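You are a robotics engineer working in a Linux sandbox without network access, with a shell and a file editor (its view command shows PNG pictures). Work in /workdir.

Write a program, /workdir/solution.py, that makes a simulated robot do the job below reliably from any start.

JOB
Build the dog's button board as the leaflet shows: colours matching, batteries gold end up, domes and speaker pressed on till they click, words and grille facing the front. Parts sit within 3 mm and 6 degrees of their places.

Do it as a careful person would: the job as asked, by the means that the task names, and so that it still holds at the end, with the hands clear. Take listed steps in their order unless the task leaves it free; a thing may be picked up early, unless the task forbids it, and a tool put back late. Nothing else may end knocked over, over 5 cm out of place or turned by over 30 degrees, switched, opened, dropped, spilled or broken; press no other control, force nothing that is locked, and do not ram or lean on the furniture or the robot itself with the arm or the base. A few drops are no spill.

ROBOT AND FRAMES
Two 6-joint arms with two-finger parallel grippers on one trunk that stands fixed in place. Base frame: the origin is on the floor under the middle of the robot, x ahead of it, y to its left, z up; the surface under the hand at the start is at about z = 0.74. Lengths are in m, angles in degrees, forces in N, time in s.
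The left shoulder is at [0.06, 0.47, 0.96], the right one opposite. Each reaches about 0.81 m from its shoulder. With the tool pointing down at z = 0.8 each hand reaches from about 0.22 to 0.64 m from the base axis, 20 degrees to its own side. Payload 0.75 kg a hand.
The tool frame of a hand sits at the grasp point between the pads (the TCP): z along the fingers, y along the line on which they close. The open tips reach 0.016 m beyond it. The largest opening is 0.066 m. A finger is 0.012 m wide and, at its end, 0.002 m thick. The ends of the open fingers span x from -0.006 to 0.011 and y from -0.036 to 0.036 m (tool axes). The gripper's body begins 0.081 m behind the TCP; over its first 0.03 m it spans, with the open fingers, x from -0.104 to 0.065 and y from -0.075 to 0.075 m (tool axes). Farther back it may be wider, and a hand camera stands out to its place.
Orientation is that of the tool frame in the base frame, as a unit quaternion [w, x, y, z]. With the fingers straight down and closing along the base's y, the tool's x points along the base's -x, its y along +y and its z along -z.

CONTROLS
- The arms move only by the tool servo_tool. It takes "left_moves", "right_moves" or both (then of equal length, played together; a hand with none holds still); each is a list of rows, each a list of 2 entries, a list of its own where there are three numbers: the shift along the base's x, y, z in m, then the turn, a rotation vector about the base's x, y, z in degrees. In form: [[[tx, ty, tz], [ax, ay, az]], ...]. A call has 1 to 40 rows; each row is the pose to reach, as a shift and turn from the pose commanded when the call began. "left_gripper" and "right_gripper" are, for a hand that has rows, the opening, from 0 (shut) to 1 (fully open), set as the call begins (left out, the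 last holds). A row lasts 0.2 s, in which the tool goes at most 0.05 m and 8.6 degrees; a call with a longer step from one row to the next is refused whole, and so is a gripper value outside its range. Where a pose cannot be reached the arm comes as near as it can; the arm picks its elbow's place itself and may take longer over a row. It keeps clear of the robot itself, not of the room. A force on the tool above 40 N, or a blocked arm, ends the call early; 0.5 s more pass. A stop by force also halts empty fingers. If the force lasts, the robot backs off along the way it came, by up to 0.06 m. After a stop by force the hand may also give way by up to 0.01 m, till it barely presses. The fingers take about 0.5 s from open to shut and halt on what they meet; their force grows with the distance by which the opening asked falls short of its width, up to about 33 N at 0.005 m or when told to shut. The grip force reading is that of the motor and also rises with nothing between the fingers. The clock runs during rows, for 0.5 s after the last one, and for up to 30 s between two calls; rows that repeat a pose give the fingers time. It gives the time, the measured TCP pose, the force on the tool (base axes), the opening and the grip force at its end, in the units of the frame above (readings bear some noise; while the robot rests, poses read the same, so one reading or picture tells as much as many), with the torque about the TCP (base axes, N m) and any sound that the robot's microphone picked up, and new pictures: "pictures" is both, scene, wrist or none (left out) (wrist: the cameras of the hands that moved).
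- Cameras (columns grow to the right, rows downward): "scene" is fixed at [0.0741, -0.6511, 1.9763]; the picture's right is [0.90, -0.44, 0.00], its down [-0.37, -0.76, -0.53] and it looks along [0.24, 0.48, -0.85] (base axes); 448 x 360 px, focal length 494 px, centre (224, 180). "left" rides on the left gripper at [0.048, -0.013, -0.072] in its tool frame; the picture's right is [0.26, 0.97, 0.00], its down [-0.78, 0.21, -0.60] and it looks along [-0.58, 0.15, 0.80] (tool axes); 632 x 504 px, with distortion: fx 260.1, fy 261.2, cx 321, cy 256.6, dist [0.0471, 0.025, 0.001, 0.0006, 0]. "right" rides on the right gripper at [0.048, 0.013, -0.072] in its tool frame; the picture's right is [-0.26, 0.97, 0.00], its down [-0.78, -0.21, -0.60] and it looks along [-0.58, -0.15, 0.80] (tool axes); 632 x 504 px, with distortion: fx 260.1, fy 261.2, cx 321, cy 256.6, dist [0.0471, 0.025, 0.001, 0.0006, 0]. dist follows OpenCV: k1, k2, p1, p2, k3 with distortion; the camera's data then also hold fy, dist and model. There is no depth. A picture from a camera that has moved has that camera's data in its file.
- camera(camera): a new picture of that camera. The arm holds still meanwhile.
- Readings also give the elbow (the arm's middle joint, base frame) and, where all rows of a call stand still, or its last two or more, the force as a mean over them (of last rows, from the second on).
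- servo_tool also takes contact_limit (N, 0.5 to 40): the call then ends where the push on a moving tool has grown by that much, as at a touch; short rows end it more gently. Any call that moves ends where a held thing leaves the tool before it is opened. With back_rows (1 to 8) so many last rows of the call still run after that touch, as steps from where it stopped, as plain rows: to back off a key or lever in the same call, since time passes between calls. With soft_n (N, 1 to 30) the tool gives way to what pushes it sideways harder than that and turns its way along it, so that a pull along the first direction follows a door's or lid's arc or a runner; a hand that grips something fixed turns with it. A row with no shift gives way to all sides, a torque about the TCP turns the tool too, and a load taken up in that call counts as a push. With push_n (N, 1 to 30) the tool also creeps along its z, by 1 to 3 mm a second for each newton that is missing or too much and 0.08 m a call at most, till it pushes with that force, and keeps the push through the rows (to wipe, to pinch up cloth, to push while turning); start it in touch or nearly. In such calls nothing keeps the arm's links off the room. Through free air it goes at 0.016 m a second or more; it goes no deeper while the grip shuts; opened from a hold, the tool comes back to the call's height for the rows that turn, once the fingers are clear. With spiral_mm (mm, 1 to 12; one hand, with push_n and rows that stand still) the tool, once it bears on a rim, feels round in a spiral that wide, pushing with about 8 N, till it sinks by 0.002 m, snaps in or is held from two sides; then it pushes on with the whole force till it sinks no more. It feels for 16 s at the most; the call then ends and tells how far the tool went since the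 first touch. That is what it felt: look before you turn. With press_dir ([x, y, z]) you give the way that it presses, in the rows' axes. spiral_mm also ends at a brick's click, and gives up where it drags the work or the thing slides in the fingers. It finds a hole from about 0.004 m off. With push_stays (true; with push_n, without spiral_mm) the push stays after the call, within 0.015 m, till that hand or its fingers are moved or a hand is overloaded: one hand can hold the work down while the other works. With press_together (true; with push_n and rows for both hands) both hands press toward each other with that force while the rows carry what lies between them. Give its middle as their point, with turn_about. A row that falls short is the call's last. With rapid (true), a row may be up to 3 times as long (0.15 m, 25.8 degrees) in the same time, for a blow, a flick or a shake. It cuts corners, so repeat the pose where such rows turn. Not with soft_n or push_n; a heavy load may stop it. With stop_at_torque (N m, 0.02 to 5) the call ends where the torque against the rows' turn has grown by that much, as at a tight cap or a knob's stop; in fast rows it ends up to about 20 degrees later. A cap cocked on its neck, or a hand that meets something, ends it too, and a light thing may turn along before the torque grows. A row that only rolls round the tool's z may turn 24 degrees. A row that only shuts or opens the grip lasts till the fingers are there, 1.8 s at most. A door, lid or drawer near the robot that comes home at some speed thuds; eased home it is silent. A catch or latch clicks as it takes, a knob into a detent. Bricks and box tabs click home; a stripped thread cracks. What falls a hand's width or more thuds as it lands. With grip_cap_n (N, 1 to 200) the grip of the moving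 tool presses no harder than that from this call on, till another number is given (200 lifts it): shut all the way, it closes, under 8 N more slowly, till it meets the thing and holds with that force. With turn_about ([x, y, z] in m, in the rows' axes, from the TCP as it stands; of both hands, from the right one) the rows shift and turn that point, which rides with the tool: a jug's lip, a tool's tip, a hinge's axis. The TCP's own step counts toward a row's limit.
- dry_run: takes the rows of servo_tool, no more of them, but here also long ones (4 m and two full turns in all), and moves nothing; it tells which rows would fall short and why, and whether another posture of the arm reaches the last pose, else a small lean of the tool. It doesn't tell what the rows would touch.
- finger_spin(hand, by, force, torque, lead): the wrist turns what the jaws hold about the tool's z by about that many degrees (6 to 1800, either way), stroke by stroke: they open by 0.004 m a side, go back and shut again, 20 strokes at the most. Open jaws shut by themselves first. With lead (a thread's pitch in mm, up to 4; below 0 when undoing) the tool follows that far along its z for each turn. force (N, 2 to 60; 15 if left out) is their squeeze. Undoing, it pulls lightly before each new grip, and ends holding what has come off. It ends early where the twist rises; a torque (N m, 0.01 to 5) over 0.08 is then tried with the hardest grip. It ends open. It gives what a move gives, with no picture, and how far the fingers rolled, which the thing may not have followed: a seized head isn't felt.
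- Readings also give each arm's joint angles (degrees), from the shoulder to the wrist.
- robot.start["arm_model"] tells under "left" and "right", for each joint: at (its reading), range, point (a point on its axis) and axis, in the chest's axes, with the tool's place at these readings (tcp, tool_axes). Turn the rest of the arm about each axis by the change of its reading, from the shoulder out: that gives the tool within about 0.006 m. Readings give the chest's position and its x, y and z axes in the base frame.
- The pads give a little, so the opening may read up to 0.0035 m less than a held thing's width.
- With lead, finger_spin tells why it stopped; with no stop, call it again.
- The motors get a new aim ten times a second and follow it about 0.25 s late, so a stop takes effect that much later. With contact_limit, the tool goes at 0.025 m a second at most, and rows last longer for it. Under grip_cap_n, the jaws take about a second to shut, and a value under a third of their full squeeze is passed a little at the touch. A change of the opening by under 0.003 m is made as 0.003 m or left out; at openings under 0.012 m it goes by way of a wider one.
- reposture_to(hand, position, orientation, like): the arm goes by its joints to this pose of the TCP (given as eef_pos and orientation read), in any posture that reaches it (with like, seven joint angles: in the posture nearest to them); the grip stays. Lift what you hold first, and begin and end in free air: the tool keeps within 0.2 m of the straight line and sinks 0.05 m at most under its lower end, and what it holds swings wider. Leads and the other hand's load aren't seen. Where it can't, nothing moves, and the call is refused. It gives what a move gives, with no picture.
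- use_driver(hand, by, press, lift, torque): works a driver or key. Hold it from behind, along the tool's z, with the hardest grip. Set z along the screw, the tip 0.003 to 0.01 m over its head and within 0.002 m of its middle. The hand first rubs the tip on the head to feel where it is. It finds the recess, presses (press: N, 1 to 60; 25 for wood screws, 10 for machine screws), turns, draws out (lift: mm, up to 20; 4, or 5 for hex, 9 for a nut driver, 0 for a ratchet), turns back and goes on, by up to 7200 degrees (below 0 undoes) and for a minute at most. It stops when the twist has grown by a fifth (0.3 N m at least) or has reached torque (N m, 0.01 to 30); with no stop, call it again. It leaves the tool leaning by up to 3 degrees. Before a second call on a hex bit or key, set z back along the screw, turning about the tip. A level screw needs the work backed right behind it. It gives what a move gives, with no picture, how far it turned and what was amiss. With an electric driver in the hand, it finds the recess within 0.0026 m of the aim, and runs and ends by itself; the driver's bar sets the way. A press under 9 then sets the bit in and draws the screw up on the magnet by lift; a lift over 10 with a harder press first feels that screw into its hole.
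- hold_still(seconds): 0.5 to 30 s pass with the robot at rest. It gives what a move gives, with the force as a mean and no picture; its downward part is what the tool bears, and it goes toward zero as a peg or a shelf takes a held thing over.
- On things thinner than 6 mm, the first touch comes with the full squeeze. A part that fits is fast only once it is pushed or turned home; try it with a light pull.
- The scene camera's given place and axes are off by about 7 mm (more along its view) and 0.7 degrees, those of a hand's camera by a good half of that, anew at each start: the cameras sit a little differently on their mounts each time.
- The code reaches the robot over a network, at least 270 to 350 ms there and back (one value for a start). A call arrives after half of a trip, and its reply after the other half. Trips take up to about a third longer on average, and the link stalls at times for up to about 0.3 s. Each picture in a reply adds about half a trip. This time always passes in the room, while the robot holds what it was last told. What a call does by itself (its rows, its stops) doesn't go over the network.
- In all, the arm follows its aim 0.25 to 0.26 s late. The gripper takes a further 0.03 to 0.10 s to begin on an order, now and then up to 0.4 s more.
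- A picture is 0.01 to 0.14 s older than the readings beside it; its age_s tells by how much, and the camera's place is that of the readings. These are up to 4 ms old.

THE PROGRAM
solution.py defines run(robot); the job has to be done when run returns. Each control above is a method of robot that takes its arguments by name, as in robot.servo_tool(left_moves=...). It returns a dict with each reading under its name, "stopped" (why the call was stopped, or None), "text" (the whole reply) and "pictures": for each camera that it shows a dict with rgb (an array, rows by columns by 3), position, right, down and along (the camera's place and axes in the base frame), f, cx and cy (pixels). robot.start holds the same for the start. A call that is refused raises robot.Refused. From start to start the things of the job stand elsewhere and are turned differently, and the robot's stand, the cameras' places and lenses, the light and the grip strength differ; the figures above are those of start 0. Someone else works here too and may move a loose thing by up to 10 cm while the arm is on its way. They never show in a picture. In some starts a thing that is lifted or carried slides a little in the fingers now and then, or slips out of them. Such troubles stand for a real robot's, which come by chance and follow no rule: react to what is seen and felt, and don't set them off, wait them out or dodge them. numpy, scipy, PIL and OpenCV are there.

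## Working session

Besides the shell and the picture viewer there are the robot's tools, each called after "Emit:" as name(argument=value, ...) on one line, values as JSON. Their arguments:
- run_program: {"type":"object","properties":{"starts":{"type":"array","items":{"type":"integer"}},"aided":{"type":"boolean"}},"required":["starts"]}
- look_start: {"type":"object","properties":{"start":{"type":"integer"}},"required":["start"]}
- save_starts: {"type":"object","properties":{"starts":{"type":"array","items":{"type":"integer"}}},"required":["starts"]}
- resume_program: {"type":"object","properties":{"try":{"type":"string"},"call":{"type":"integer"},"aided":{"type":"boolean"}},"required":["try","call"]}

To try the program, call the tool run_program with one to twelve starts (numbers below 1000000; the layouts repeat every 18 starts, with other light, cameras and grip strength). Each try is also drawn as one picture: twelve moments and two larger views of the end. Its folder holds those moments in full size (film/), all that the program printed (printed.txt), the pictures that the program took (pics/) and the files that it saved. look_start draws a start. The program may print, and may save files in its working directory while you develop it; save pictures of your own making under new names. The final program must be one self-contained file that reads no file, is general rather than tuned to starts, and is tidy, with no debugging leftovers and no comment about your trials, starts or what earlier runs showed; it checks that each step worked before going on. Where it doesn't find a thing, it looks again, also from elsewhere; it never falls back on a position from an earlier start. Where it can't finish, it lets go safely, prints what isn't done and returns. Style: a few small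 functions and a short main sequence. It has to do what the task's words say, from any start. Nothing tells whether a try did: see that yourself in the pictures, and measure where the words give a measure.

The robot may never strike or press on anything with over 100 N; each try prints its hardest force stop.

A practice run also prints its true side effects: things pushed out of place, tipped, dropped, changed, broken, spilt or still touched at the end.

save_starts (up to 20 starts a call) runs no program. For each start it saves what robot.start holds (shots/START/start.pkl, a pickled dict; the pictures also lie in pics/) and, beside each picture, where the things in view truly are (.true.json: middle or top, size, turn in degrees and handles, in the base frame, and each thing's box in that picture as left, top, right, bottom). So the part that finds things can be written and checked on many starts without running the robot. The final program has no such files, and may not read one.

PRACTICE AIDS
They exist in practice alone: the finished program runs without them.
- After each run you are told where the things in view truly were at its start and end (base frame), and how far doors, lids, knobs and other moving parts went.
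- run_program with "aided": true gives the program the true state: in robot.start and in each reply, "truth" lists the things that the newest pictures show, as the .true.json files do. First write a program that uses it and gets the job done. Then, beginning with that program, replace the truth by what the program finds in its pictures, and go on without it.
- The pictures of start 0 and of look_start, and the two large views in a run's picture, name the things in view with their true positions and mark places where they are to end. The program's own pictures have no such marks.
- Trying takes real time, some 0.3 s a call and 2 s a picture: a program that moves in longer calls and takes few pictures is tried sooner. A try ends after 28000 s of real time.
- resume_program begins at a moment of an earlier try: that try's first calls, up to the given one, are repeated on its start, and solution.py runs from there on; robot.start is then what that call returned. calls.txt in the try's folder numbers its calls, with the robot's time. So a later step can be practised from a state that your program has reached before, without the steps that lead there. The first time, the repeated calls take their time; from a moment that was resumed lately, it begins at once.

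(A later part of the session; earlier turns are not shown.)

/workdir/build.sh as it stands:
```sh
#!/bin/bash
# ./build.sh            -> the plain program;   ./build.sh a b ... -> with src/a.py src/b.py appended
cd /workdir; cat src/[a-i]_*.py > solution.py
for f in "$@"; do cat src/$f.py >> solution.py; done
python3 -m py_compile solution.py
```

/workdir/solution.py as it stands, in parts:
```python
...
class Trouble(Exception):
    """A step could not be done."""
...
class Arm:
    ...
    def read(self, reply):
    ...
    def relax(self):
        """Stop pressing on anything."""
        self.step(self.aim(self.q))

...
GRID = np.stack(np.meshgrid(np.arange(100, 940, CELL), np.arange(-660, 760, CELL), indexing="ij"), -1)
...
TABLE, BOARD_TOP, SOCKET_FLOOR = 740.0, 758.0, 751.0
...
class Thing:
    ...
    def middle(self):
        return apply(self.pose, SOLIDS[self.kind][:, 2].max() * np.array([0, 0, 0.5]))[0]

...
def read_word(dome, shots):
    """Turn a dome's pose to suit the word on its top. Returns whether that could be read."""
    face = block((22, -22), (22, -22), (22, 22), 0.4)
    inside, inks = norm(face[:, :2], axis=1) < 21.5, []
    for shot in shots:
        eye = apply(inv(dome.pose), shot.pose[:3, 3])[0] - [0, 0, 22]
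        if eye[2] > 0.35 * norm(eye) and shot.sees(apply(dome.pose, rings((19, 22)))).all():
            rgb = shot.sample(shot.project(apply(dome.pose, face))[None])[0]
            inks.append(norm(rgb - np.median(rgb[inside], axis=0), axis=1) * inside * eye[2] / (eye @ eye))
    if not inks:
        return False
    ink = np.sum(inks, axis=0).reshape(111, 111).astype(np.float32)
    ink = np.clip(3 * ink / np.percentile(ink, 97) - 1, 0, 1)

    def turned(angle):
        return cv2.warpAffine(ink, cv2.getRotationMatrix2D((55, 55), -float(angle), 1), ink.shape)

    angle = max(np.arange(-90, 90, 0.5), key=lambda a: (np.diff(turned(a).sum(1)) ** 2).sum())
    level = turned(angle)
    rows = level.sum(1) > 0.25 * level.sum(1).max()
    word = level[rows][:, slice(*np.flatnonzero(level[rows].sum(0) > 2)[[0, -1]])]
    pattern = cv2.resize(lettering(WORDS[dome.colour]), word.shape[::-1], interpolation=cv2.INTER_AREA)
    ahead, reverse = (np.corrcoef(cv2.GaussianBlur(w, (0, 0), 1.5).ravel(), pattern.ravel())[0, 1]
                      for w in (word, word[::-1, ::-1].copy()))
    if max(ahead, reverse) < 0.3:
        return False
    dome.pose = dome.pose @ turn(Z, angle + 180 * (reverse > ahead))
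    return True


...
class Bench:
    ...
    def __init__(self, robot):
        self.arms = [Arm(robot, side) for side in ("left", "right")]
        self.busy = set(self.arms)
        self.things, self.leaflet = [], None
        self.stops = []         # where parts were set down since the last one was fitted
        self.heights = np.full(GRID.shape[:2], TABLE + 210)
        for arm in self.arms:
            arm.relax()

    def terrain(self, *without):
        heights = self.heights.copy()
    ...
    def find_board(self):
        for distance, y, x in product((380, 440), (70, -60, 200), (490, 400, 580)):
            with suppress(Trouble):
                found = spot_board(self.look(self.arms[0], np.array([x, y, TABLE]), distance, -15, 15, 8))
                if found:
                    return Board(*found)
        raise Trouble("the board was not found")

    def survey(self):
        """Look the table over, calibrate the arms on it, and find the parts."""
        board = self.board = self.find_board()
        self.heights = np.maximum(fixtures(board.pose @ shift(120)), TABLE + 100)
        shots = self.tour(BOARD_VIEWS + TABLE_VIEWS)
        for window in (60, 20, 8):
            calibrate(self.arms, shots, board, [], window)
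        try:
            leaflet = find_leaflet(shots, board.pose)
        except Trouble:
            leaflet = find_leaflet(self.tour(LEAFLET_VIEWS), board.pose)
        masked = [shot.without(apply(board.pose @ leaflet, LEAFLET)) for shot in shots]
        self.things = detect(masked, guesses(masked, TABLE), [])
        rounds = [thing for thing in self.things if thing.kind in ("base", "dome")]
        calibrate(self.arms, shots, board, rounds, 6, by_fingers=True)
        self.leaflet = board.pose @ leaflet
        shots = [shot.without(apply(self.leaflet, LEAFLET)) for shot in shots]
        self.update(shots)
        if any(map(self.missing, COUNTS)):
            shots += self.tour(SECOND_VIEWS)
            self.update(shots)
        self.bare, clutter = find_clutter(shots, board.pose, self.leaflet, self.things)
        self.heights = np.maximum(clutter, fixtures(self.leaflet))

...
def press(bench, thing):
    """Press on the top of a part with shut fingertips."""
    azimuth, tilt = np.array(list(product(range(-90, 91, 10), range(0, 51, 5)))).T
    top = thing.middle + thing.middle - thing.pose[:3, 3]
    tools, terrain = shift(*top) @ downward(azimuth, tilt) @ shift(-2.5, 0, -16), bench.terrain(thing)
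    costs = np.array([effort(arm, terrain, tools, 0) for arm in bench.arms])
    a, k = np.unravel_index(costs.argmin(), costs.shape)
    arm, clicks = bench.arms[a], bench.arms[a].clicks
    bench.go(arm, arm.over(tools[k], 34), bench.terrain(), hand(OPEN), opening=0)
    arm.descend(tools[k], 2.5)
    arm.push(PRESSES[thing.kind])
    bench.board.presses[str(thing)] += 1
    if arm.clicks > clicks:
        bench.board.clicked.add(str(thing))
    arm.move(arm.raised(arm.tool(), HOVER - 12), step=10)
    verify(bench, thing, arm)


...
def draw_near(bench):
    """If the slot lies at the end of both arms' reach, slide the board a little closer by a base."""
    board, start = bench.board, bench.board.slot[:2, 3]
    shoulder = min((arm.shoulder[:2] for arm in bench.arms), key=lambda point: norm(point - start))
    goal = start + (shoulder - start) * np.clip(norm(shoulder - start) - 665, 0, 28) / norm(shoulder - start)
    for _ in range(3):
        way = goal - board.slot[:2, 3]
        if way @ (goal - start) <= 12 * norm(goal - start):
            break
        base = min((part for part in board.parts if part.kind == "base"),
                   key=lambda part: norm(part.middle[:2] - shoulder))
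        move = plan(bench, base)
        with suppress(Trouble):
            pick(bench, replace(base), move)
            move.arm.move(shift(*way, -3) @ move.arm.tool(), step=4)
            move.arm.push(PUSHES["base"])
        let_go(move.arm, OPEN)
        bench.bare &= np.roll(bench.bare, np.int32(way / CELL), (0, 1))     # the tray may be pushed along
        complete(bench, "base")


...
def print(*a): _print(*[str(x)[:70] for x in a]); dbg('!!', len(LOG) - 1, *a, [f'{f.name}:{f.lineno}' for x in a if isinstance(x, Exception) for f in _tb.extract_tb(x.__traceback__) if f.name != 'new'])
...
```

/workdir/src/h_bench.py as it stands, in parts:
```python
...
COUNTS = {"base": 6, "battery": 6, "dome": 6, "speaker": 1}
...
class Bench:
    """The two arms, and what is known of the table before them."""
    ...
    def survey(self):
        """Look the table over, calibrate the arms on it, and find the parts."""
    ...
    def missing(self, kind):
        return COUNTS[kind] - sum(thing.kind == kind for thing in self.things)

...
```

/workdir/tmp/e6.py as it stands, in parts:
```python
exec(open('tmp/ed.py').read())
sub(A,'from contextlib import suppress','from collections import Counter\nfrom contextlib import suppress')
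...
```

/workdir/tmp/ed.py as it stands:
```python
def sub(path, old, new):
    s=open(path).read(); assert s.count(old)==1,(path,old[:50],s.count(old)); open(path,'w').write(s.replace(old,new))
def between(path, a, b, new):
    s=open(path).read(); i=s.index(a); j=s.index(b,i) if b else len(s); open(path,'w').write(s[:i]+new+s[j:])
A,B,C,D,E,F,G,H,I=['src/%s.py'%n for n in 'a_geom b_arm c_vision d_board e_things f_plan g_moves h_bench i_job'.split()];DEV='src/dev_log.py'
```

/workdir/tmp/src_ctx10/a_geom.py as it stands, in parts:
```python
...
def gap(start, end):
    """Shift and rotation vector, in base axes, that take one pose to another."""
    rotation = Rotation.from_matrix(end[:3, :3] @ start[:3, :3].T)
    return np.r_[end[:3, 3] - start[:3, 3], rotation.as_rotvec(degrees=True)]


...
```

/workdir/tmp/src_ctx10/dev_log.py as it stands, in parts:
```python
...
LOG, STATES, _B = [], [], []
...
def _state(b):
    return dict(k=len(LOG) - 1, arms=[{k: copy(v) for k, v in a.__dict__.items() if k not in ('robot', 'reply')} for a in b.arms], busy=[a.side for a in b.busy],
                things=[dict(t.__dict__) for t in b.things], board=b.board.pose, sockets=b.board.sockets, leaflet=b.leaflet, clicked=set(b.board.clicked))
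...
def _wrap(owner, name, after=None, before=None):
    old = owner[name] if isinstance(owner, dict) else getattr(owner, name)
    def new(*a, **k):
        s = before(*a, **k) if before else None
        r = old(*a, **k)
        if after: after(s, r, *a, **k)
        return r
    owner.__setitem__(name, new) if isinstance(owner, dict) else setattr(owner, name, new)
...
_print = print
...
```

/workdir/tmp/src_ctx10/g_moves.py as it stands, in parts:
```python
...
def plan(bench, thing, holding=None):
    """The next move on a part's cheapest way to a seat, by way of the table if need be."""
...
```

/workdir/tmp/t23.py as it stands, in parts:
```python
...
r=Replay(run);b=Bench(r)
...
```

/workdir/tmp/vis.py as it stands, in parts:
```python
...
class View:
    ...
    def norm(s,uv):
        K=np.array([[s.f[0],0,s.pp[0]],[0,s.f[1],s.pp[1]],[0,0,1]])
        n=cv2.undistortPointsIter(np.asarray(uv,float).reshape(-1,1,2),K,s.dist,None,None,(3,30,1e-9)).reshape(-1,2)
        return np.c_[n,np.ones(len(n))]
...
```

```bash
cd /workdir; cat src/x8.py; cat > src/x9.py <<'E'
def _run(robot):
    b = Bench(robot); info = []
    _wrap(_G, 'fit', lambda s, r, t, *a: isinstance(t, Fingertips) and info.append(f'{r.sum():.2f}'))
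    try: b.survey()
    except Trouble as e: _print('TROUBLE', e); return
    STATES.append(_state(b))
    T = {}
    for n, kw, o in LOG:
        for t in o.get('truth') or []: T[t['name'], tuple(np.round(t['centre'], 2))] = np.array(t['centre']) * 1000
    E = np.array([min((t.middle - c for n, c in T.items() if t.kind in n[0] and (t.kind in ('battery', 'speaker') or t.colour in n[0])), key=norm, default=np.full(3, 999)) for t in b.things])
    E = E[norm(E, axis=1) < 900]; bad = norm(E - np.median(E, 0), axis=1) > 8
    inf = [str(t) for t in b.things if t.kind != 'speaker' and plan(b, t).cost == np.inf]
    _print(*info, 'miss', [b.missing(k) for k in COUNTS], 'bad', bad.sum(), len(E), 'leaf', gap(b.board.pose, b.leaflet)[[0, 1, 5]], 'z', np.array([a.errors[14] for a in b.arms]), 'unread', sum(t.kind == 'dome' and not t.known for t in b.things), inf)
E
./build.sh dev_log x9
```

```text
def _run(robot):
    L,_=_pickle.load(open('/workdir/runs/029_start34/log.pkl','rb'))
    b=Bench.__new__(Bench);b.arms=[];b.things=[];b.board=Board(np.eye(4),{});b.leaflet=None;b.busy=set();b.heights=None;_B.append(b)
    o=robot.servo_tool(**L[874][1],pictures='both');_print(np.array(o['left_eef_pos'])*1000,o['left_force'],o['left_opening'],o.get('heard'))
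    kw=dict(L[875][1]);rows=kw['left_moves'];_print(np.array(rows)[:,0]*1000)
    last=np.zeros((2,3))
    for r in rows:
        r=np.array(r);o=robot.servo_tool(left_moves=[(r-last).tolist()],pictures='wrist');last=r
        _print(np.array(o['left_eef_pos'])*1000,o['left_force'],o['left_opening'],o.get('heard'))
```

Emit:
run_program(starts=[200,201,202,203,204,205,206,207,208,209,210,211], aided=true)

```text
start 200: the program ran to its end; ended at 166 s after 74 calls; force stops 0; side effects: none; picture: runs/035_start200/film.png
truly, at the start (base frame, m): button board middle [0.501, 0.083, 0.749], turned -91.0 degrees; red button base middle [0.591, 0.268, 0.75], turned -88.0 degrees; short battery middle [0.317, 0.314, 0.753], turned 93.0 degrees; yellow button base middle [0.407, 0.283, 0.75], turned 134.0 degrees; blue button base middle [0.768, 0.365, 0.75], turned 60.0 degrees; short battery middle [0.313, 0.145, 0.753], turned 177.0 degrees; green button base middle [0.493, 0.263, 0.75], turned -83.0 degrees; short battery middle [0.303, 0.078, 0.753], turned -134.0 degrees; orange button base middle [0.595, 0.355, 0.75], turned 132.0 degrees; short battery middle [0.377, -0.199, 0.753], turned 3.0 degrees; purple button base middle [0.398, 0.402, 0.75], turned -166.0 degrees; short battery middle [0.319, -0.239, 0.753], turned -137.0 degrees; red dome middle [0.436, -0.183, 0.751], turned -70.0 degrees; yellow dome middle [0.621, -0.2, 0.751], turned -104.0 degrees; blue dome middle [0.428, -0.097, 0.751], turned -80.0 degrees; green dome middle [0.534, -0.195, 0.751], turned -78.0 degrees
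truly, at the end (base frame, m): button board middle [0.501, 0.083, 0.749], turned -91.0 degrees; red button base middle [0.591, 0.268, 0.75], turned -88.0 degrees; short battery middle [0.317, 0.314, 0.753], turned 93.0 degrees; yellow button base middle [0.407, 0.283, 0.75], turned 134.0 degrees; short battery middle [0.559, 0.428, 0.753], turned 106.0 degrees; blue button base middle [0.768, 0.365, 0.75], turned 60.0 degrees; short battery middle [0.313, 0.145, 0.753], turned 177.0 degrees; green button base middle [0.493, 0.263, 0.75], turned -83.0 degrees; short battery middle [0.303, 0.078, 0.753], turned -134.0 degrees; orange button base middle [0.595, 0.355, 0.75], turned 132.0 degrees; purple button base middle [0.398, 0.402, 0.75], turned -166.0 degrees; short battery middle [0.319, -0.239, 0.753], turned -137.0 degrees; red dome middle [0.436, -0.183, 0.751], turned -70.0 degrees; yellow dome middle [0.621, -0.2, 0.751], turned -104.0 degrees; green dome middle [0.534, -0.195, 0.751], turned -78.0 degrees; orange dome middle [0.509, -0.093, 0.751], turned -101.0 degrees
1.00 0.81 miss [0, 0, 0, 0] bad 0 17 leaf [148.8  10.8   1. ] z [-1.1  1.3] unread 0 ['red dome']
fitted [0, 0, 0, 0] calls 75

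start 201: the program ran to its end; ended at 171 s after 76 calls; force stops 0; side effects: none; picture: runs/035_start201/film.png
truly, at the start (base frame, m): button board middle [0.405, 0.094, 0.749], turned -89.0 degrees; red button base middle [0.241, 0.332, 0.75], turned -115.0 degrees; short battery middle [0.418, 0.335, 0.753], turned 8.0 degrees; yellow button base middle [0.394, 0.271, 0.75], turned -89.0 degrees; short battery middle [0.258, 0.268, 0.753], turned 64.0 degrees; blue button base middle [0.637, 0.383, 0.75], turned 69.0 degrees; short battery middle [0.216, -0.046, 0.753], turned -36.0 degrees; green button base middle [0.493, 0.437, 0.75], turned 111.0 degrees; short battery middle [0.357, -0.217, 0.753], turned -92.0 degrees; orange button base middle [0.276, 0.485, 0.75], turned -162.0 degrees; short battery middle [0.206, -0.162, 0.753], turned 171.0 degrees; purple button base middle [0.327, 0.378, 0.75], turned -113.0 degrees; short battery middle [0.312, -0.066, 0.753], turned -100.0 degrees; red dome middle [0.297, -0.216, 0.751], turned -80.0 degrees; yellow dome middle [0.551, -0.203, 0.751], turned -96.0 degrees; blue dome middle [0.328, -0.129, 0.751], turned -75.0 degrees
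truly, at the end (base frame, m): button board middle [0.405, 0.094, 0.749], turned -89.0 degrees; red button base middle [0.241, 0.332, 0.75], turned -115.0 degrees; short battery middle [0.418, 0.335, 0.753], turned 8.0 degrees; yellow button base middle [0.394, 0.271, 0.75], turned -89.0 degrees; short battery middle [0.258, 0.268, 0.753], turned 64.0 degrees; blue button base middle [0.637, 0.383, 0.75], turned 69.0 degrees; green button base middle [0.493, 0.437, 0.75], turned 111.0 degrees; short battery middle [0.357, -0.217, 0.753], turned -92.0 degrees; orange button base middle [0.276, 0.485, 0.75], turned -162.0 degrees; purple button base middle [0.327, 0.378, 0.75], turned -113.0 degrees; red dome middle [0.297, -0.216, 0.751], turned -80.0 degrees; yellow dome middle [0.551, -0.203, 0.751], turned -96.0 degrees; green dome middle [0.461, -0.197, 0.751], turned -71.0 degrees; orange dome middle [0.415, -0.09, 0.751], turned -101.0 degrees; purple dome middle [0.498, -0.097, 0.751], turned -115.0 degrees; notepad middle [0.455, -0.315, 0.744], turned -97.0 degrees
1.00 1.00 miss [0, 0, 0, 0] bad 0 16 leaf [146.   -6.7  -0.8] z [-1.2  0.4] unread 0 []
fitted [0, 0, 0, 0] calls 77

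start 202: the program ran to its end; ended at 169 s after 74 calls; force stops 0; side effects: none; picture: runs/035_start202/film.png
truly, at the start (base frame, m): button board middle [0.57, 0.09, 0.749], turned -90.0 degrees; red button base middle [0.649, 0.306, 0.75], turned -81.0 degrees; short battery middle [0.359, 0.004, 0.753], turned -69.0 degrees; yellow button base middle [0.457, 0.412, 0.75], turned -82.0 degrees; short battery middle [0.622, 0.391, 0.753], turned 49.0 degrees; blue button base middle [0.54, 0.294, 0.75], turned -134.0 degrees; short battery middle [0.47, 0.251, 0.753], turned -18.0 degrees; green button base middle [0.454, 0.332, 0.75], turned 12.0 degrees; short battery middle [0.359, -0.177, 0.753], turned 64.0 degrees; orange button base middle [0.555, 0.423, 0.75], turned 41.0 degrees; short battery middle [0.361, -0.085, 0.753], turned 78.0 degrees; purple button base middle [0.736, 0.412, 0.75], turned -12.0 degrees; short battery middle [0.384, 0.253, 0.753], turned -90.0 degrees; red dome middle [0.45, -0.22, 0.751], turned -51.0 degrees; yellow dome middle [0.662, -0.219, 0.751], turned -109.0 degrees; blue dome middle [0.484, -0.084, 0.751], turned -91.0 degrees
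truly, at the end (base frame, m): button board middle [0.57, 0.09, 0.749], turned -90.0 degrees; red button base middle [0.649, 0.306, 0.75], turned -81.0 degrees; short battery middle [0.359, 0.004, 0.753], turned -69.0 degrees; yellow button base middle [0.457, 0.412, 0.75], turned -82.0 degrees; short battery middle [0.622, 0.391, 0.753], turned 49.0 degrees; blue button base middle [0.54, 0.294, 0.75], turned -134.0 degrees; short battery middle [0.47, 0.251, 0.753], turned -18.0 degrees; green button base middle [0.454, 0.332, 0.75], turned 12.0 degrees; short battery middle [0.359, -0.177, 0.753], turned 64.0 degrees; orange button base middle [0.555, 0.423, 0.75], turned 41.0 degrees; short battery middle [0.361, -0.085, 0.753], turned 78.0 degrees; purple button base middle [0.736, 0.412, 0.75], turned -12.0 degrees; short battery middle [0.384, 0.253, 0.753], turned -90.0 degrees; yellow dome middle [0.662, -0.219, 0.751], turned -109.0 degrees; blue dome middle [0.484, -0.084, 0.751], turned -91.0 degrees; green dome middle [0.573, -0.188, 0.751], turned -74.0 degrees
0.81 1.00 miss [0, 0, 0, 0] bad 0 15 leaf [130.9   1.9   0. ] z [ 0.1 -0.3] unread 0 ['yellow dome', 'green dome', 'red dome']
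fitted [0, 0, 0, 0] calls 75

start 203: the program ran to its end; ended at 173 s after 76 calls; force stops 0; side effects: none; picture: runs/035_start203/film.png
truly, at the start (base frame, m): button board middle [0.42, 0.14, 0.749], turned -90.0 degrees; red button base middle [0.48, 0.488, 0.75], turned -165.0 degrees; short battery middle [0.419, 0.507, 0.753], turned -150.0 degrees; yellow button base middle [0.32, 0.435, 0.75], turned -89.0 degrees; short battery middle [0.391, 0.334, 0.753], turned 161.0 degrees; blue button base middle [0.638, 0.467, 0.75], turned -46.0 degrees; short battery middle [0.32, 0.298, 0.753], turned 33.0 degrees; green button base middle [0.5, 0.387, 0.75], turned 89.0 degrees; short battery middle [0.232, -0.213, 0.753], turned 116.0 degrees; orange button base middle [0.407, 0.401, 0.75], turned -68.0 degrees; short battery middle [0.339, 0.365, 0.753], turned -90.0 degrees; purple button base middle [0.237, 0.426, 0.75], turned 179.0 degrees; short battery middle [0.285, 0.25, 0.753], turned -63.0 degrees; red dome middle [0.336, -0.133, 0.751], turned -70.0 degrees; yellow dome middle [0.508, -0.164, 0.751], turned -138.0 degrees; blue dome middle [0.305, -0.048, 0.751], turned -87.0 degrees
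truly, at the end (base frame, m): button board middle [0.42, 0.14, 0.749], turned -90.0 degrees; red button base middle [0.48, 0.488, 0.75], turned -165.0 degrees; short battery middle [0.419, 0.507, 0.753], turned -150.0 degrees; yellow button base middle [0.32, 0.435, 0.75], turned -89.0 degrees; short battery middle [0.391, 0.334, 0.753], turned 161.0 degrees; blue button base middle [0.638, 0.467, 0.75], turned -46.0 degrees; short battery middle [0.32, 0.298, 0.753], turned 33.0 degrees; green button base middle [0.5, 0.387, 0.75], turned 89.0 degrees; short battery middle [0.232, -0.213, 0.753], turned 116.0 degrees; orange button base middle [0.407, 0.401, 0.75], turned -68.0 degrees; short battery middle [0.339, 0.365, 0.753], turned -90.0 degrees; purple button base middle [0.237, 0.426, 0.75], turned 179.0 degrees; short battery middle [0.285, 0.25, 0.753], turned -63.0 degrees; red dome middle [0.336, -0.133, 0.751], turned -70.0 degrees; yellow dome middle [0.508, -0.164, 0.751], turned -138.0 degrees; blue dome middle [0.305, -0.048, 0.751], turned -87.0 degrees
1.00 1.00 miss [0, 0, 0, 0] bad 0 16 leaf [130.   -0.1   0. ] z [-0.3 -0.6] unread 0 []
fitted [0, 0, 0, 0] calls 77

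start 204: the program ran to its end; ended at 157 s after 74 calls; force stops 0; side effects: none; picture: runs/035_start204/film.png
truly, at the start (base frame, m): button board middle [0.52, 0.14, 0.749], turned -90.0 degrees; red button base middle [0.589, 0.492, 0.75], turned 53.0 degrees; short battery middle [0.339, 0.352, 0.753], turned 48.0 degrees; yellow button base middle [0.413, 0.339, 0.75], turned 179.0 degrees; short battery middle [0.323, 0.291, 0.753], turned -139.0 degrees; blue button base middle [0.606, 0.413, 0.75], turned -90.0 degrees; short battery middle [0.391, 0.082, 0.753], turned -73.0 degrees; green button base middle [0.725, 0.413, 0.75], turned -59.0 degrees; short battery middle [0.358, -0.144, 0.753], turned -179.0 degrees; orange button base middle [0.572, 0.33, 0.75], turned 44.0 degrees; short battery middle [0.492, 0.301, 0.753], turned -32.0 degrees; purple button base middle [0.448, 0.432, 0.75], turned -109.0 degrees; short battery middle [0.325, 0.012, 0.753], turned 34.0 degrees; red dome middle [0.42, -0.164, 0.751], turned -84.0 degrees; yellow dome middle [0.644, -0.169, 0.751], turned -120.0 degrees; blue dome middle [0.428, -0.029, 0.751], turned -91.0 degrees
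truly, at the end (base frame, m): button board middle [0.52, 0.14, 0.749], turned -90.0 degrees; red button base middle [0.589, 0.492, 0.75], turned 53.0 degrees; short battery middle [0.339, 0.352, 0.753], turned 48.0 degrees; yellow button base middle [0.413, 0.339, 0.75], turned 179.0 degrees; short battery middle [0.323, 0.291, 0.753], turned -139.0 degrees; blue button base middle [0.606, 0.413, 0.75], turned -90.0 degrees; short battery middle [0.391, 0.082, 0.753], turned -73.0 degrees; green button base middle [0.725, 0.413, 0.75], turned -59.0 degrees; short battery middle [0.358, -0.144, 0.753], turned -179.0 degrees; orange button base middle [0.572, 0.33, 0.75], turned 44.0 degrees; short battery middle [0.492, 0.301, 0.753], turned -32.0 degrees; purple button base middle [0.448, 0.432, 0.75], turned -109.0 degrees; short battery middle [0.325, 0.012, 0.753], turned 34.0 degrees; red dome middle [0.42, -0.164, 0.751], turned -84.0 degrees; yellow dome middle [0.644, -0.169, 0.751], turned -120.0 degrees; blue dome middle [0.428, -0.029, 0.751], turned -91.0 degrees
1.00 1.00 miss [0, 0, 0, 0] bad 0 16 leaf [129.   -0.1  -0. ] z [-0.1  0.1] unread 0 []
fitted [0, 0, 0, 0] calls 75

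start 205: the program ran to its end; ended at 160 s after 74 calls; force stops 0; side effects: none; picture: runs/035_start205/film.png
truly, at the start (base frame, m): button board middle [0.52, 0.14, 0.749], turned -90.0 degrees; red button base middle [0.565, 0.33, 0.75], turned -47.0 degrees; short battery middle [0.347, 0.183, 0.757], turned -24.0 degrees; yellow button base middle [0.546, 0.431, 0.75], turned -88.0 degrees; short battery middle [0.391, 0.084, 0.753], turned -166.0 degrees; blue button base middle [0.703, 0.424, 0.75], turned -151.0 degrees; short battery middle [0.372, 0.322, 0.753], turned 6.0 degrees; green button base middle [0.357, 0.38, 0.75], turned -111.0 degrees; short battery middle [0.393, 0.153, 0.748], turned 87.0 degrees; orange button base middle [0.385, 0.48, 0.75], turned -173.0 degrees; short battery middle [0.321, 0.09, 0.753], turned 179.0 degrees; purple button base middle [0.456, 0.324, 0.75], turned -33.0 degrees; short battery middle [0.306, 0.014, 0.753], turned 6.0 degrees; red dome middle [0.424, -0.134, 0.751], turned -63.0 degrees; yellow dome middle [0.616, -0.143, 0.751], turned -133.0 degrees; blue dome middle [0.415, -0.053, 0.751], turned -89.0 degrees
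truly, at the end (base frame, m): button board middle [0.52, 0.14, 0.749], turned -90.0 degrees; red button base middle [0.565, 0.33, 0.75], turned -47.0 degrees; short battery middle [0.347, 0.183, 0.757], turned -24.0 degrees; yellow button base middle [0.546, 0.431, 0.75], turned -88.0 degrees; short battery middle [0.391, 0.084, 0.753], turned -166.0 degrees; blue button base middle [0.703, 0.424, 0.75], turned -151.0 degrees; short battery middle [0.372, 0.322, 0.753], turned 6.0 degrees; green button base middle [0.357, 0.38, 0.75], turned -111.0 degrees; short battery middle [0.393, 0.153, 0.748], turned 87.0 degrees; orange button base middle [0.385, 0.48, 0.75], turned -173.0 degrees; short battery middle [0.321, 0.09, 0.753], turned 179.0 degrees; purple button base middle [0.456, 0.324, 0.75], turned -33.0 degrees; short battery middle [0.306, 0.014, 0.753], turned 6.0 degrees; red dome middle [0.424, -0.134, 0.751], turned -63.0 degrees; yellow dome middle [0.616, -0.143, 0.751], turned -133.0 degrees; blue dome middle [0.415, -0.053, 0.751], turned -89.0 degrees
0.82 1.00 miss [0, 0, 0, 0] bad 0 15 leaf [129.9  -0.4  -0. ] z [0.2 0.6] unread 0 []
fitted [0, 0, 0, 0] calls 75

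start 206: the program ran to its end; ended at 162 s after 74 calls; force stops 0; side effects: none; picture: runs/035_start206/film.png
truly, at the start (base frame, m): button board middle [0.511, 0.136, 0.749], turned -89.0 degrees; red button base middle [0.597, 0.492, 0.75], turned -16.0 degrees; short battery middle [0.306, 0.249, 0.753], turned -69.0 degrees; yellow button base middle [0.443, 0.319, 0.75], turned -5.0 degrees; short battery middle [0.352, 0.438, 0.753], turned -32.0 degrees; blue button base middle [0.596, 0.404, 0.75], turned -78.0 degrees; short battery middle [0.317, 0.03, 0.753], turned 38.0 degrees; green button base middle [0.575, 0.319, 0.75], turned -47.0 degrees; short battery middle [0.504, 0.321, 0.753], turned 60.0 degrees; orange button base middle [0.491, 0.446, 0.75], turned -106.0 degrees; short battery middle [0.317, 0.12, 0.753], turned -69.0 degrees; purple button base middle [0.721, 0.419, 0.75], turned -14.0 degrees; short battery middle [0.368, -0.241, 0.753], turned 151.0 degrees; red dome middle [0.42, -0.158, 0.751], turned -71.0 degrees; yellow dome middle [0.65, -0.144, 0.751], turned -131.0 degrees; blue dome middle [0.43, -0.045, 0.751], turned -72.0 degrees
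truly, at the end (base frame, m): button board middle [0.511, 0.136, 0.749], turned -89.0 degrees; red button base middle [0.597, 0.492, 0.75], turned -16.0 degrees; yellow button base middle [0.443, 0.319, 0.75], turned -5.0 degrees; short battery middle [0.352, 0.438, 0.753], turned -32.0 degrees; blue button base middle [0.596, 0.404, 0.75], turned -78.0 degrees; short battery middle [0.317, 0.03, 0.753], turned 38.0 degrees; green button base middle [0.575, 0.319, 0.75], turned -47.0 degrees; short battery middle [0.504, 0.321, 0.753], turned 60.0 degrees; orange button base middle [0.491, 0.446, 0.75], turned -106.0 degrees; short battery middle [0.317, 0.12, 0.753], turned -69.0 degrees; purple button base middle [0.721, 0.419, 0.75], turned -14.0 degrees; short battery middle [0.368, -0.241, 0.753], turned 151.0 degrees; red dome middle [0.42, -0.158, 0.751], turned -71.0 degrees; yellow dome middle [0.65, -0.144, 0.751], turned -131.0 degrees; blue dome middle [0.43, -0.045, 0.751], turned -72.0 degrees; green dome middle [0.514, -0.14, 0.751], turned -37.0 degrees
1.00 1.00 miss [0, 0, 0, 0] bad 0 16 leaf [137.    5.8  -0.5] z [-0.7  0.6] unread 0 []
fitted [0, 0, 0, 0] calls 75

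start 207: the program ran to its end; ended at 166 s after 74 calls; force stops 0; side effects: none; picture: runs/035_start207/film.png
truly, at the start (base frame, m): button board middle [0.57, 0.09, 0.749], turned -90.0 degrees; red button base middle [0.577, 0.274, 0.75], turned -86.0 degrees; short battery middle [0.38, 0.253, 0.753], turned -163.0 degrees; yellow button base middle [0.485, 0.336, 0.75], turned -148.0 degrees; short battery middle [0.371, 0.076, 0.753], turned 18.0 degrees; blue button base middle [0.773, 0.381, 0.75], turned -81.0 degrees; short battery middle [0.352, 0.167, 0.753], turned 76.0 degrees; green button base middle [0.456, 0.447, 0.75], turned 162.0 degrees; short battery middle [0.385, 0.292, 0.753], turned -123.0 degrees; orange button base middle [0.615, 0.356, 0.75], turned -66.0 degrees; short battery middle [0.423, -0.27, 0.753], turned 122.0 degrees; purple button base middle [0.383, 0.357, 0.75], turned 50.0 degrees; short battery middle [0.508, 0.264, 0.753], turned -52.0 degrees; red dome middle [0.486, -0.183, 0.751], turned -70.0 degrees; yellow dome middle [0.693, -0.195, 0.751], turned -146.0 degrees; blue dome middle [0.479, -0.102, 0.751], turned -80.0 degrees
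truly, at the end (base frame, m): button board middle [0.57, 0.09, 0.749], turned -90.0 degrees; red button base middle [0.577, 0.274, 0.75], turned -86.0 degrees; yellow button base middle [0.485, 0.336, 0.75], turned -148.0 degrees; short battery middle [0.371, 0.076, 0.753], turned 18.0 degrees; blue button base middle [0.773, 0.381, 0.75], turned -81.0 degrees; short battery middle [0.352, 0.167, 0.753], turned 76.0 degrees; green button base middle [0.456, 0.447, 0.75], turned 162.0 degrees; orange button base middle [0.615, 0.356, 0.75], turned -66.0 degrees; short battery middle [0.423, -0.27, 0.753], turned 122.0 degrees; purple button base middle [0.383, 0.357, 0.75], turned 50.0 degrees; short battery middle [0.508, 0.264, 0.753], turned -52.0 degrees; red dome middle [0.486, -0.183, 0.751], turned -70.0 degrees; yellow dome middle [0.693, -0.195, 0.751], turned -146.0 degrees; blue dome middle [0.479, -0.102, 0.751], turned -80.0 degrees; green dome middle [0.597, -0.205, 0.751], turned -54.0 degrees; orange dome middle [0.558, -0.09, 0.751], turned -100.0 degrees
1.00 1.00 miss [0, 0, 0, 0] bad 0 16 leaf [129.    0.4  -0. ] z [-0.3  0.4] unread 0 []
fitted [0, 0, 0, 0] calls 75

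start 208: the program ran to its end; ended at 165 s after 74 calls; force stops 0; side effects: none; picture: runs/035_start208/film.png
truly, at the start (base frame, m): button board middle [0.521, 0.031, 0.749], turned -91.0 degrees; red button base middle [0.592, 0.211, 0.75], turned -81.0 degrees; short battery middle [0.479, 0.272, 0.753], turned 4.0 degrees; yellow button base middle [0.407, 0.253, 0.75], turned -19.0 degrees; short battery middle [0.324, 0.293, 0.753], turned 8.0 degrees; blue button base middle [0.642, 0.306, 0.75], turned -80.0 degrees; short battery middle [0.529, 0.291, 0.753], turned -11.0 degrees; green button base middle [0.624, 0.391, 0.75], turned 41.0 degrees; short battery middle [0.401, 0.192, 0.753], turned -152.0 degrees; orange button base middle [0.504, 0.384, 0.75], turned -60.0 degrees; short battery middle [0.394, -0.015, 0.748], turned -90.0 degrees; purple button base middle [0.364, 0.357, 0.75], turned -155.0 degrees; short battery middle [0.323, 0.134, 0.753], turned 136.0 degrees; red dome middle [0.439, -0.266, 0.751], turned -92.0 degrees; yellow dome middle [0.673, -0.259, 0.751], turned -121.0 degrees; blue dome middle [0.421, -0.16, 0.751], turned -90.0 degrees
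truly, at the end (base frame, m): button board middle [0.521, 0.031, 0.749], turned -91.0 degrees; red button base middle [0.592, 0.211, 0.75], turned -81.0 degrees; short battery middle [0.479, 0.272, 0.753], turned 4.0 degrees; yellow button base middle [0.407, 0.253, 0.75], turned -19.0 degrees; short battery middle [0.324, 0.293, 0.753], turned 8.0 degrees; blue button base middle [0.642, 0.306, 0.75], turned -80.0 degrees; short battery middle [0.529, 0.291, 0.753], turned -11.0 degrees; green button base middle [0.624, 0.391, 0.75], turned 41.0 degrees; orange button base middle [0.504, 0.384, 0.75], turned -60.0 degrees; purple button base middle [0.364, 0.357, 0.75], turned -155.0 degrees; red dome middle [0.439, -0.266, 0.751], turned -92.0 degrees; yellow dome middle [0.673, -0.259, 0.751], turned -121.0 degrees; blue dome middle [0.421, -0.16, 0.751], turned -90.0 degrees; green dome middle [0.571, -0.262, 0.751], turned -56.0 degrees; orange dome middle [0.505, -0.173, 0.751], turned -115.0 degrees; purple dome middle [0.587, -0.179, 0.751], turned -93.0 degrees
1.00 1.00 miss [0, 0, 0, 0] bad 0 15 leaf [128.1   9.7   0.5] z [-0.3  1.5] unread 0 []
fitted [0, 0, 0, 0] calls 75

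start 209: the program ran to its end; ended at 166 s after 76 calls; force stops 0; side effects: none; picture: runs/035_start209/film.png
truly, at the start (base frame, m): button board middle [0.466, -0.005, 0.749], turned -89.0 degrees; red button base middle [0.52, 0.201, 0.75], turned -97.0 degrees; short battery middle [0.311, 0.231, 0.753], turned 154.0 degrees; yellow button base middle [0.436, 0.225, 0.75], turned -83.0 degrees; short battery middle [0.309, 0.175, 0.753], turned 123.0 degrees; blue button base middle [0.559, 0.291, 0.75], turned 102.0 degrees; short battery middle [0.262, -0.123, 0.753], turned 126.0 degrees; green button base middle [0.648, 0.279, 0.75], turned -107.0 degrees; short battery middle [0.357, 0.151, 0.753], turned -102.0 degrees; orange button base middle [0.47, 0.349, 0.75], turned 88.0 degrees; short battery middle [0.253, -0.264, 0.753], turned -83.0 degrees; purple button base middle [0.364, 0.353, 0.75], turned 84.0 degrees; short battery middle [0.27, 0.035, 0.753], turned 82.0 degrees; red dome middle [0.372, -0.293, 0.751], turned -79.0 degrees; yellow dome middle [0.619, -0.307, 0.751], turned -108.0 degrees; blue dome middle [0.374, -0.209, 0.751], turned 7.0 degrees
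truly, at the end (base frame, m): button board middle [0.466, -0.005, 0.749], turned -89.0 degrees; red button base middle [0.52, 0.201, 0.75], turned -97.0 degrees; short battery middle [0.311, 0.231, 0.753], turned 154.0 degrees; yellow button base middle [0.436, 0.225, 0.75], turned -83.0 degrees; short battery middle [0.309, 0.175, 0.753], turned 123.0 degrees; blue button base middle [0.559, 0.291, 0.75], turned 102.0 degrees; short battery middle [0.262, -0.123, 0.753], turned 126.0 degrees; green button base middle [0.648, 0.279, 0.75], turned -107.0 degrees; short battery middle [0.357, 0.151, 0.753], turned -102.0 degrees; orange button base middle [0.47, 0.349, 0.75], turned 88.0 degrees; short battery middle [0.253, -0.264, 0.753], turned -83.0 degrees; purple button base middle [0.364, 0.353, 0.75], turned 84.0 degrees; short battery middle [0.27, 0.035, 0.753], turned 82.0 degrees; red dome middle [0.372, -0.293, 0.751], turned -79.0 degrees; yellow dome middle [0.619, -0.307, 0.751], turned -108.0 degrees; blue dome middle [0.374, -0.209, 0.751], turned 7.0 degrees
1.00 1.00 miss [0, 0, 0, 0] bad 0 16 leaf [133.   -2.4  -0.5] z [-0.5 -0.1] unread 0 []
fitted [0, 0, 0, 0] calls 77

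start 210: the program ran to its end; ended at 163 s after 74 calls; force stops 0; side effects: none; picture: runs/035_start210/film.png
truly, at the start (base frame, m): button board middle [0.52, 0.14, 0.749], turned -90.0 degrees; red button base middle [0.542, 0.5, 0.75], turned 96.0 degrees; short battery middle [0.508, 0.353, 0.753], turned -68.0 degrees; yellow button base middle [0.44, 0.312, 0.75], turned -85.0 degrees; short battery middle [0.406, 0.455, 0.753], turned -20.0 degrees; blue button base middle [0.695, 0.412, 0.75], turned 125.0 degrees; short battery middle [0.39, 0.063, 0.753], turned -85.0 degrees; green button base middle [0.579, 0.34, 0.75], turned -82.0 degrees; short battery middle [0.384, 0.314, 0.753], turned 180.0 degrees; orange button base middle [0.395, 0.526, 0.75], turned 87.0 degrees; short battery middle [0.305, 0.008, 0.753], turned 140.0 degrees; purple button base middle [0.528, 0.415, 0.75], turned 1.0 degrees; short battery middle [0.326, 0.096, 0.748], turned -89.0 degrees; red dome middle [0.431, -0.152, 0.751], turned -81.0 degrees; yellow dome middle [0.61, -0.141, 0.751], turned -137.0 degrees; blue dome middle [0.435, -0.066, 0.751], turned -92.0 degrees
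truly, at the end (base frame, m): button board middle [0.52, 0.14, 0.749], turned -90.0 degrees; red button base middle [0.542, 0.5, 0.75], turned 96.0 degrees; short battery middle [0.508, 0.353, 0.753], turned -68.0 degrees; yellow button base middle [0.44, 0.312, 0.75], turned -85.0 degrees; short battery middle [0.406, 0.455, 0.753], turned -20.0 degrees; blue button base middle [0.695, 0.412, 0.75], turned 125.0 degrees; short battery middle [0.39, 0.063, 0.753], turned -85.0 degrees; green button base middle [0.579, 0.34, 0.75], turned -82.0 degrees; short battery middle [0.384, 0.314, 0.753], turned 180.0 degrees; orange button base middle [0.395, 0.526, 0.75], turned 87.0 degrees; short battery middle [0.305, 0.008, 0.753], turned 140.0 degrees; purple button base middle [0.528, 0.415, 0.75], turned 1.0 degrees; short battery middle [0.326, 0.096, 0.748], turned -89.0 degrees; red dome middle [0.431, -0.152, 0.751], turned -81.0 degrees; yellow dome middle [0.61, -0.141, 0.751], turned -137.0 degrees; blue dome middle [0.435, -0.066, 0.751], turned -92.0 degrees
1.00 1.00 miss [0, 0, 0, 0] bad 0 16 leaf [129.   -0.6  -0. ] z [-1.   1.4] unread 0 []
fitted [0, 0, 0, 0] calls 75

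start 211: the program ran to its end; ended at 167 s after 74 calls; force stops 0; side effects: none; picture: runs/035_start211/film.png
truly, at the start (base frame, m): button board middle [0.52, 0.04, 0.749], turned -90.0 degrees; red button base middle [0.587, 0.274, 0.75], turned -116.0 degrees; short battery middle [0.358, 0.291, 0.753], turned -2.0 degrees; yellow button base middle [0.646, 0.386, 0.75], turned 1.0 degrees; short battery middle [0.39, -0.091, 0.753], turned 159.0 degrees; blue button base middle [0.729, 0.306, 0.75], turned -165.0 degrees; short battery middle [0.424, 0.256, 0.753], turned -78.0 degrees; green button base middle [0.484, 0.327, 0.75], turned 84.0 degrees; short battery middle [0.3, 0.116, 0.753], turned 128.0 degrees; orange button base middle [0.572, 0.377, 0.75], turned 7.0 degrees; short battery middle [0.319, 0.007, 0.753], turned 98.0 degrees; purple button base middle [0.389, 0.379, 0.75], turned 21.0 degrees; short battery middle [0.381, 0.071, 0.757], turned 91.0 degrees; red dome middle [0.417, -0.277, 0.751], turned -56.0 degrees; yellow dome middle [0.653, -0.259, 0.751], turned -111.0 degrees; blue dome middle [0.43, -0.159, 0.751], turned -79.0 degrees
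truly, at the end (base frame, m): button board middle [0.52, 0.04, 0.749], turned -90.0 degrees; red button base middle [0.587, 0.274, 0.75], turned -116.0 degrees; short battery middle [0.358, 0.291, 0.753], turned -2.0 degrees; yellow button base middle [0.646, 0.386, 0.75], turned 1.0 degrees; short battery middle [0.39, -0.091, 0.753], turned 159.0 degrees; blue button base middle [0.729, 0.306, 0.75], turned -165.0 degrees; short battery middle [0.424, 0.256, 0.753], turned -78.0 degrees; green button base middle [0.484, 0.327, 0.75], turned 84.0 degrees; short battery middle [0.3, 0.116, 0.753], turned 128.0 degrees; orange button base middle [0.572, 0.377, 0.75], turned 7.0 degrees; short battery middle [0.319, 0.007, 0.753], turned 98.0 degrees; purple button base middle [0.389, 0.379, 0.75], turned 21.0 degrees; short battery middle [0.381, 0.071, 0.757], turned 91.0 degrees; red dome middle [0.417, -0.277, 0.751], turned -56.0 degrees; yellow dome middle [0.653, -0.259, 0.751], turned -111.0 degrees; blue dome middle [0.43, -0.159, 0.751], turned -79.0 degrees
1.00 1.00 miss [0, 0, 0, 0] bad 0 15 leaf [129.   1.   0.] z [ 0.  -0.6] unread 0 []
fitted [0, 0, 0, 0] calls 75
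```

```bash
cd /workdir; python3 - <<'E'
exec(open('tmp/ed.py').read())
sub(E,'''    ink = np.clip(3 * ink / np.percentile(ink, 97) - 1, 0, 1)
''','''    ink = np.clip(3 * ink / max(np.percentile(ink, 97), 1e-6) - 1, 0, 1)
''')
sub(E,'''    word = level[rows][:, slice(*np.flatnonzero(level[rows].sum(0) > 2)[[0, -1]])]
''','''    columns = np.flatnonzero(level[rows].sum(0) > 2)
    if len(columns) < 20:
        return False
    word = level[rows, columns[0]:columns[-1]]
''')
sub(I,'''    a, k = np.unravel_index(costs.argmin(), costs.shape)
''','''    if costs.min() == np.inf:
        raise Trouble(f"there is no room to press on the {thing}")
    a, k = np.unravel_index(costs.argmin(), costs.shape)
''')
sub(I,'''        if way @ (goal - start) <= 12 * norm(goal - start):
            break
        base = min((part for part in board.parts if part.kind == "base"),
                   key=lambda part: norm(part.middle[:2] - shoulder))
        move = plan(bench, base)
''','''        base = min((part for part in board.parts if part.kind == "base"),
                   key=lambda part: norm(part.middle[:2] - shoulder))
        if way @ (goal - start) <= 12 * norm(goal - start) or (move := plan(bench, base)).cost == np.inf:
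            break
''')
sub(H,'''        self.heights = np.full(GRID.shape[:2], TABLE + 210)
        for arm in self.arms:
            arm.relax()
''','''        self.heights = np.full(GRID.shape[:2], TABLE + 210)
''')
sub(H,'''        board = self.board = self.find_board()
''','''        for arm in self.arms:
            arm.relax()
        board = self.board = self.find_board()
''')
E
./build.sh; python3 - <<'E'
import re,ast
s=open('/workdir/solution.py').read();t=ast.parse(s)
names=set()
for n in ast.walk(t):
    if isinstance(n,(ast.FunctionDef,ast.ClassDef)): names.add(n.name)
    if isinstance(n,(ast.Import,ast.ImportFrom)): names|={a.asname or a.name for a in n.names}
    if isinstance(n,ast.Name) and isinstance(n.ctx,ast.Store): names.add(n.id)
    if isinstance(n,ast.Attribute) and isinstance(n.ctx,ast.Store): names.add(n.attr)
print([n for n in names if len(re.findall(r'\b'+n+r'\b',s))<2])
L=s.split('\n');print(len(L),[(i+1,len(l)) for i,l in enumerate(L) if len(l)>110])
E
./build.sh dev_log
```

```text
['run', '__str__']
1731 [(170, 114), (245, 114), (599, 111), (618, 117), (638, 111), (646, 113), (684, 112), (860, 113), (930, 114), (941, 116), (1064, 113), (1136, 114), (1168, 114), (1170, 116), (1211, 115), (1269, 115), (1270, 115), (1320, 117), (1321, 111), (1327, 113)]
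```

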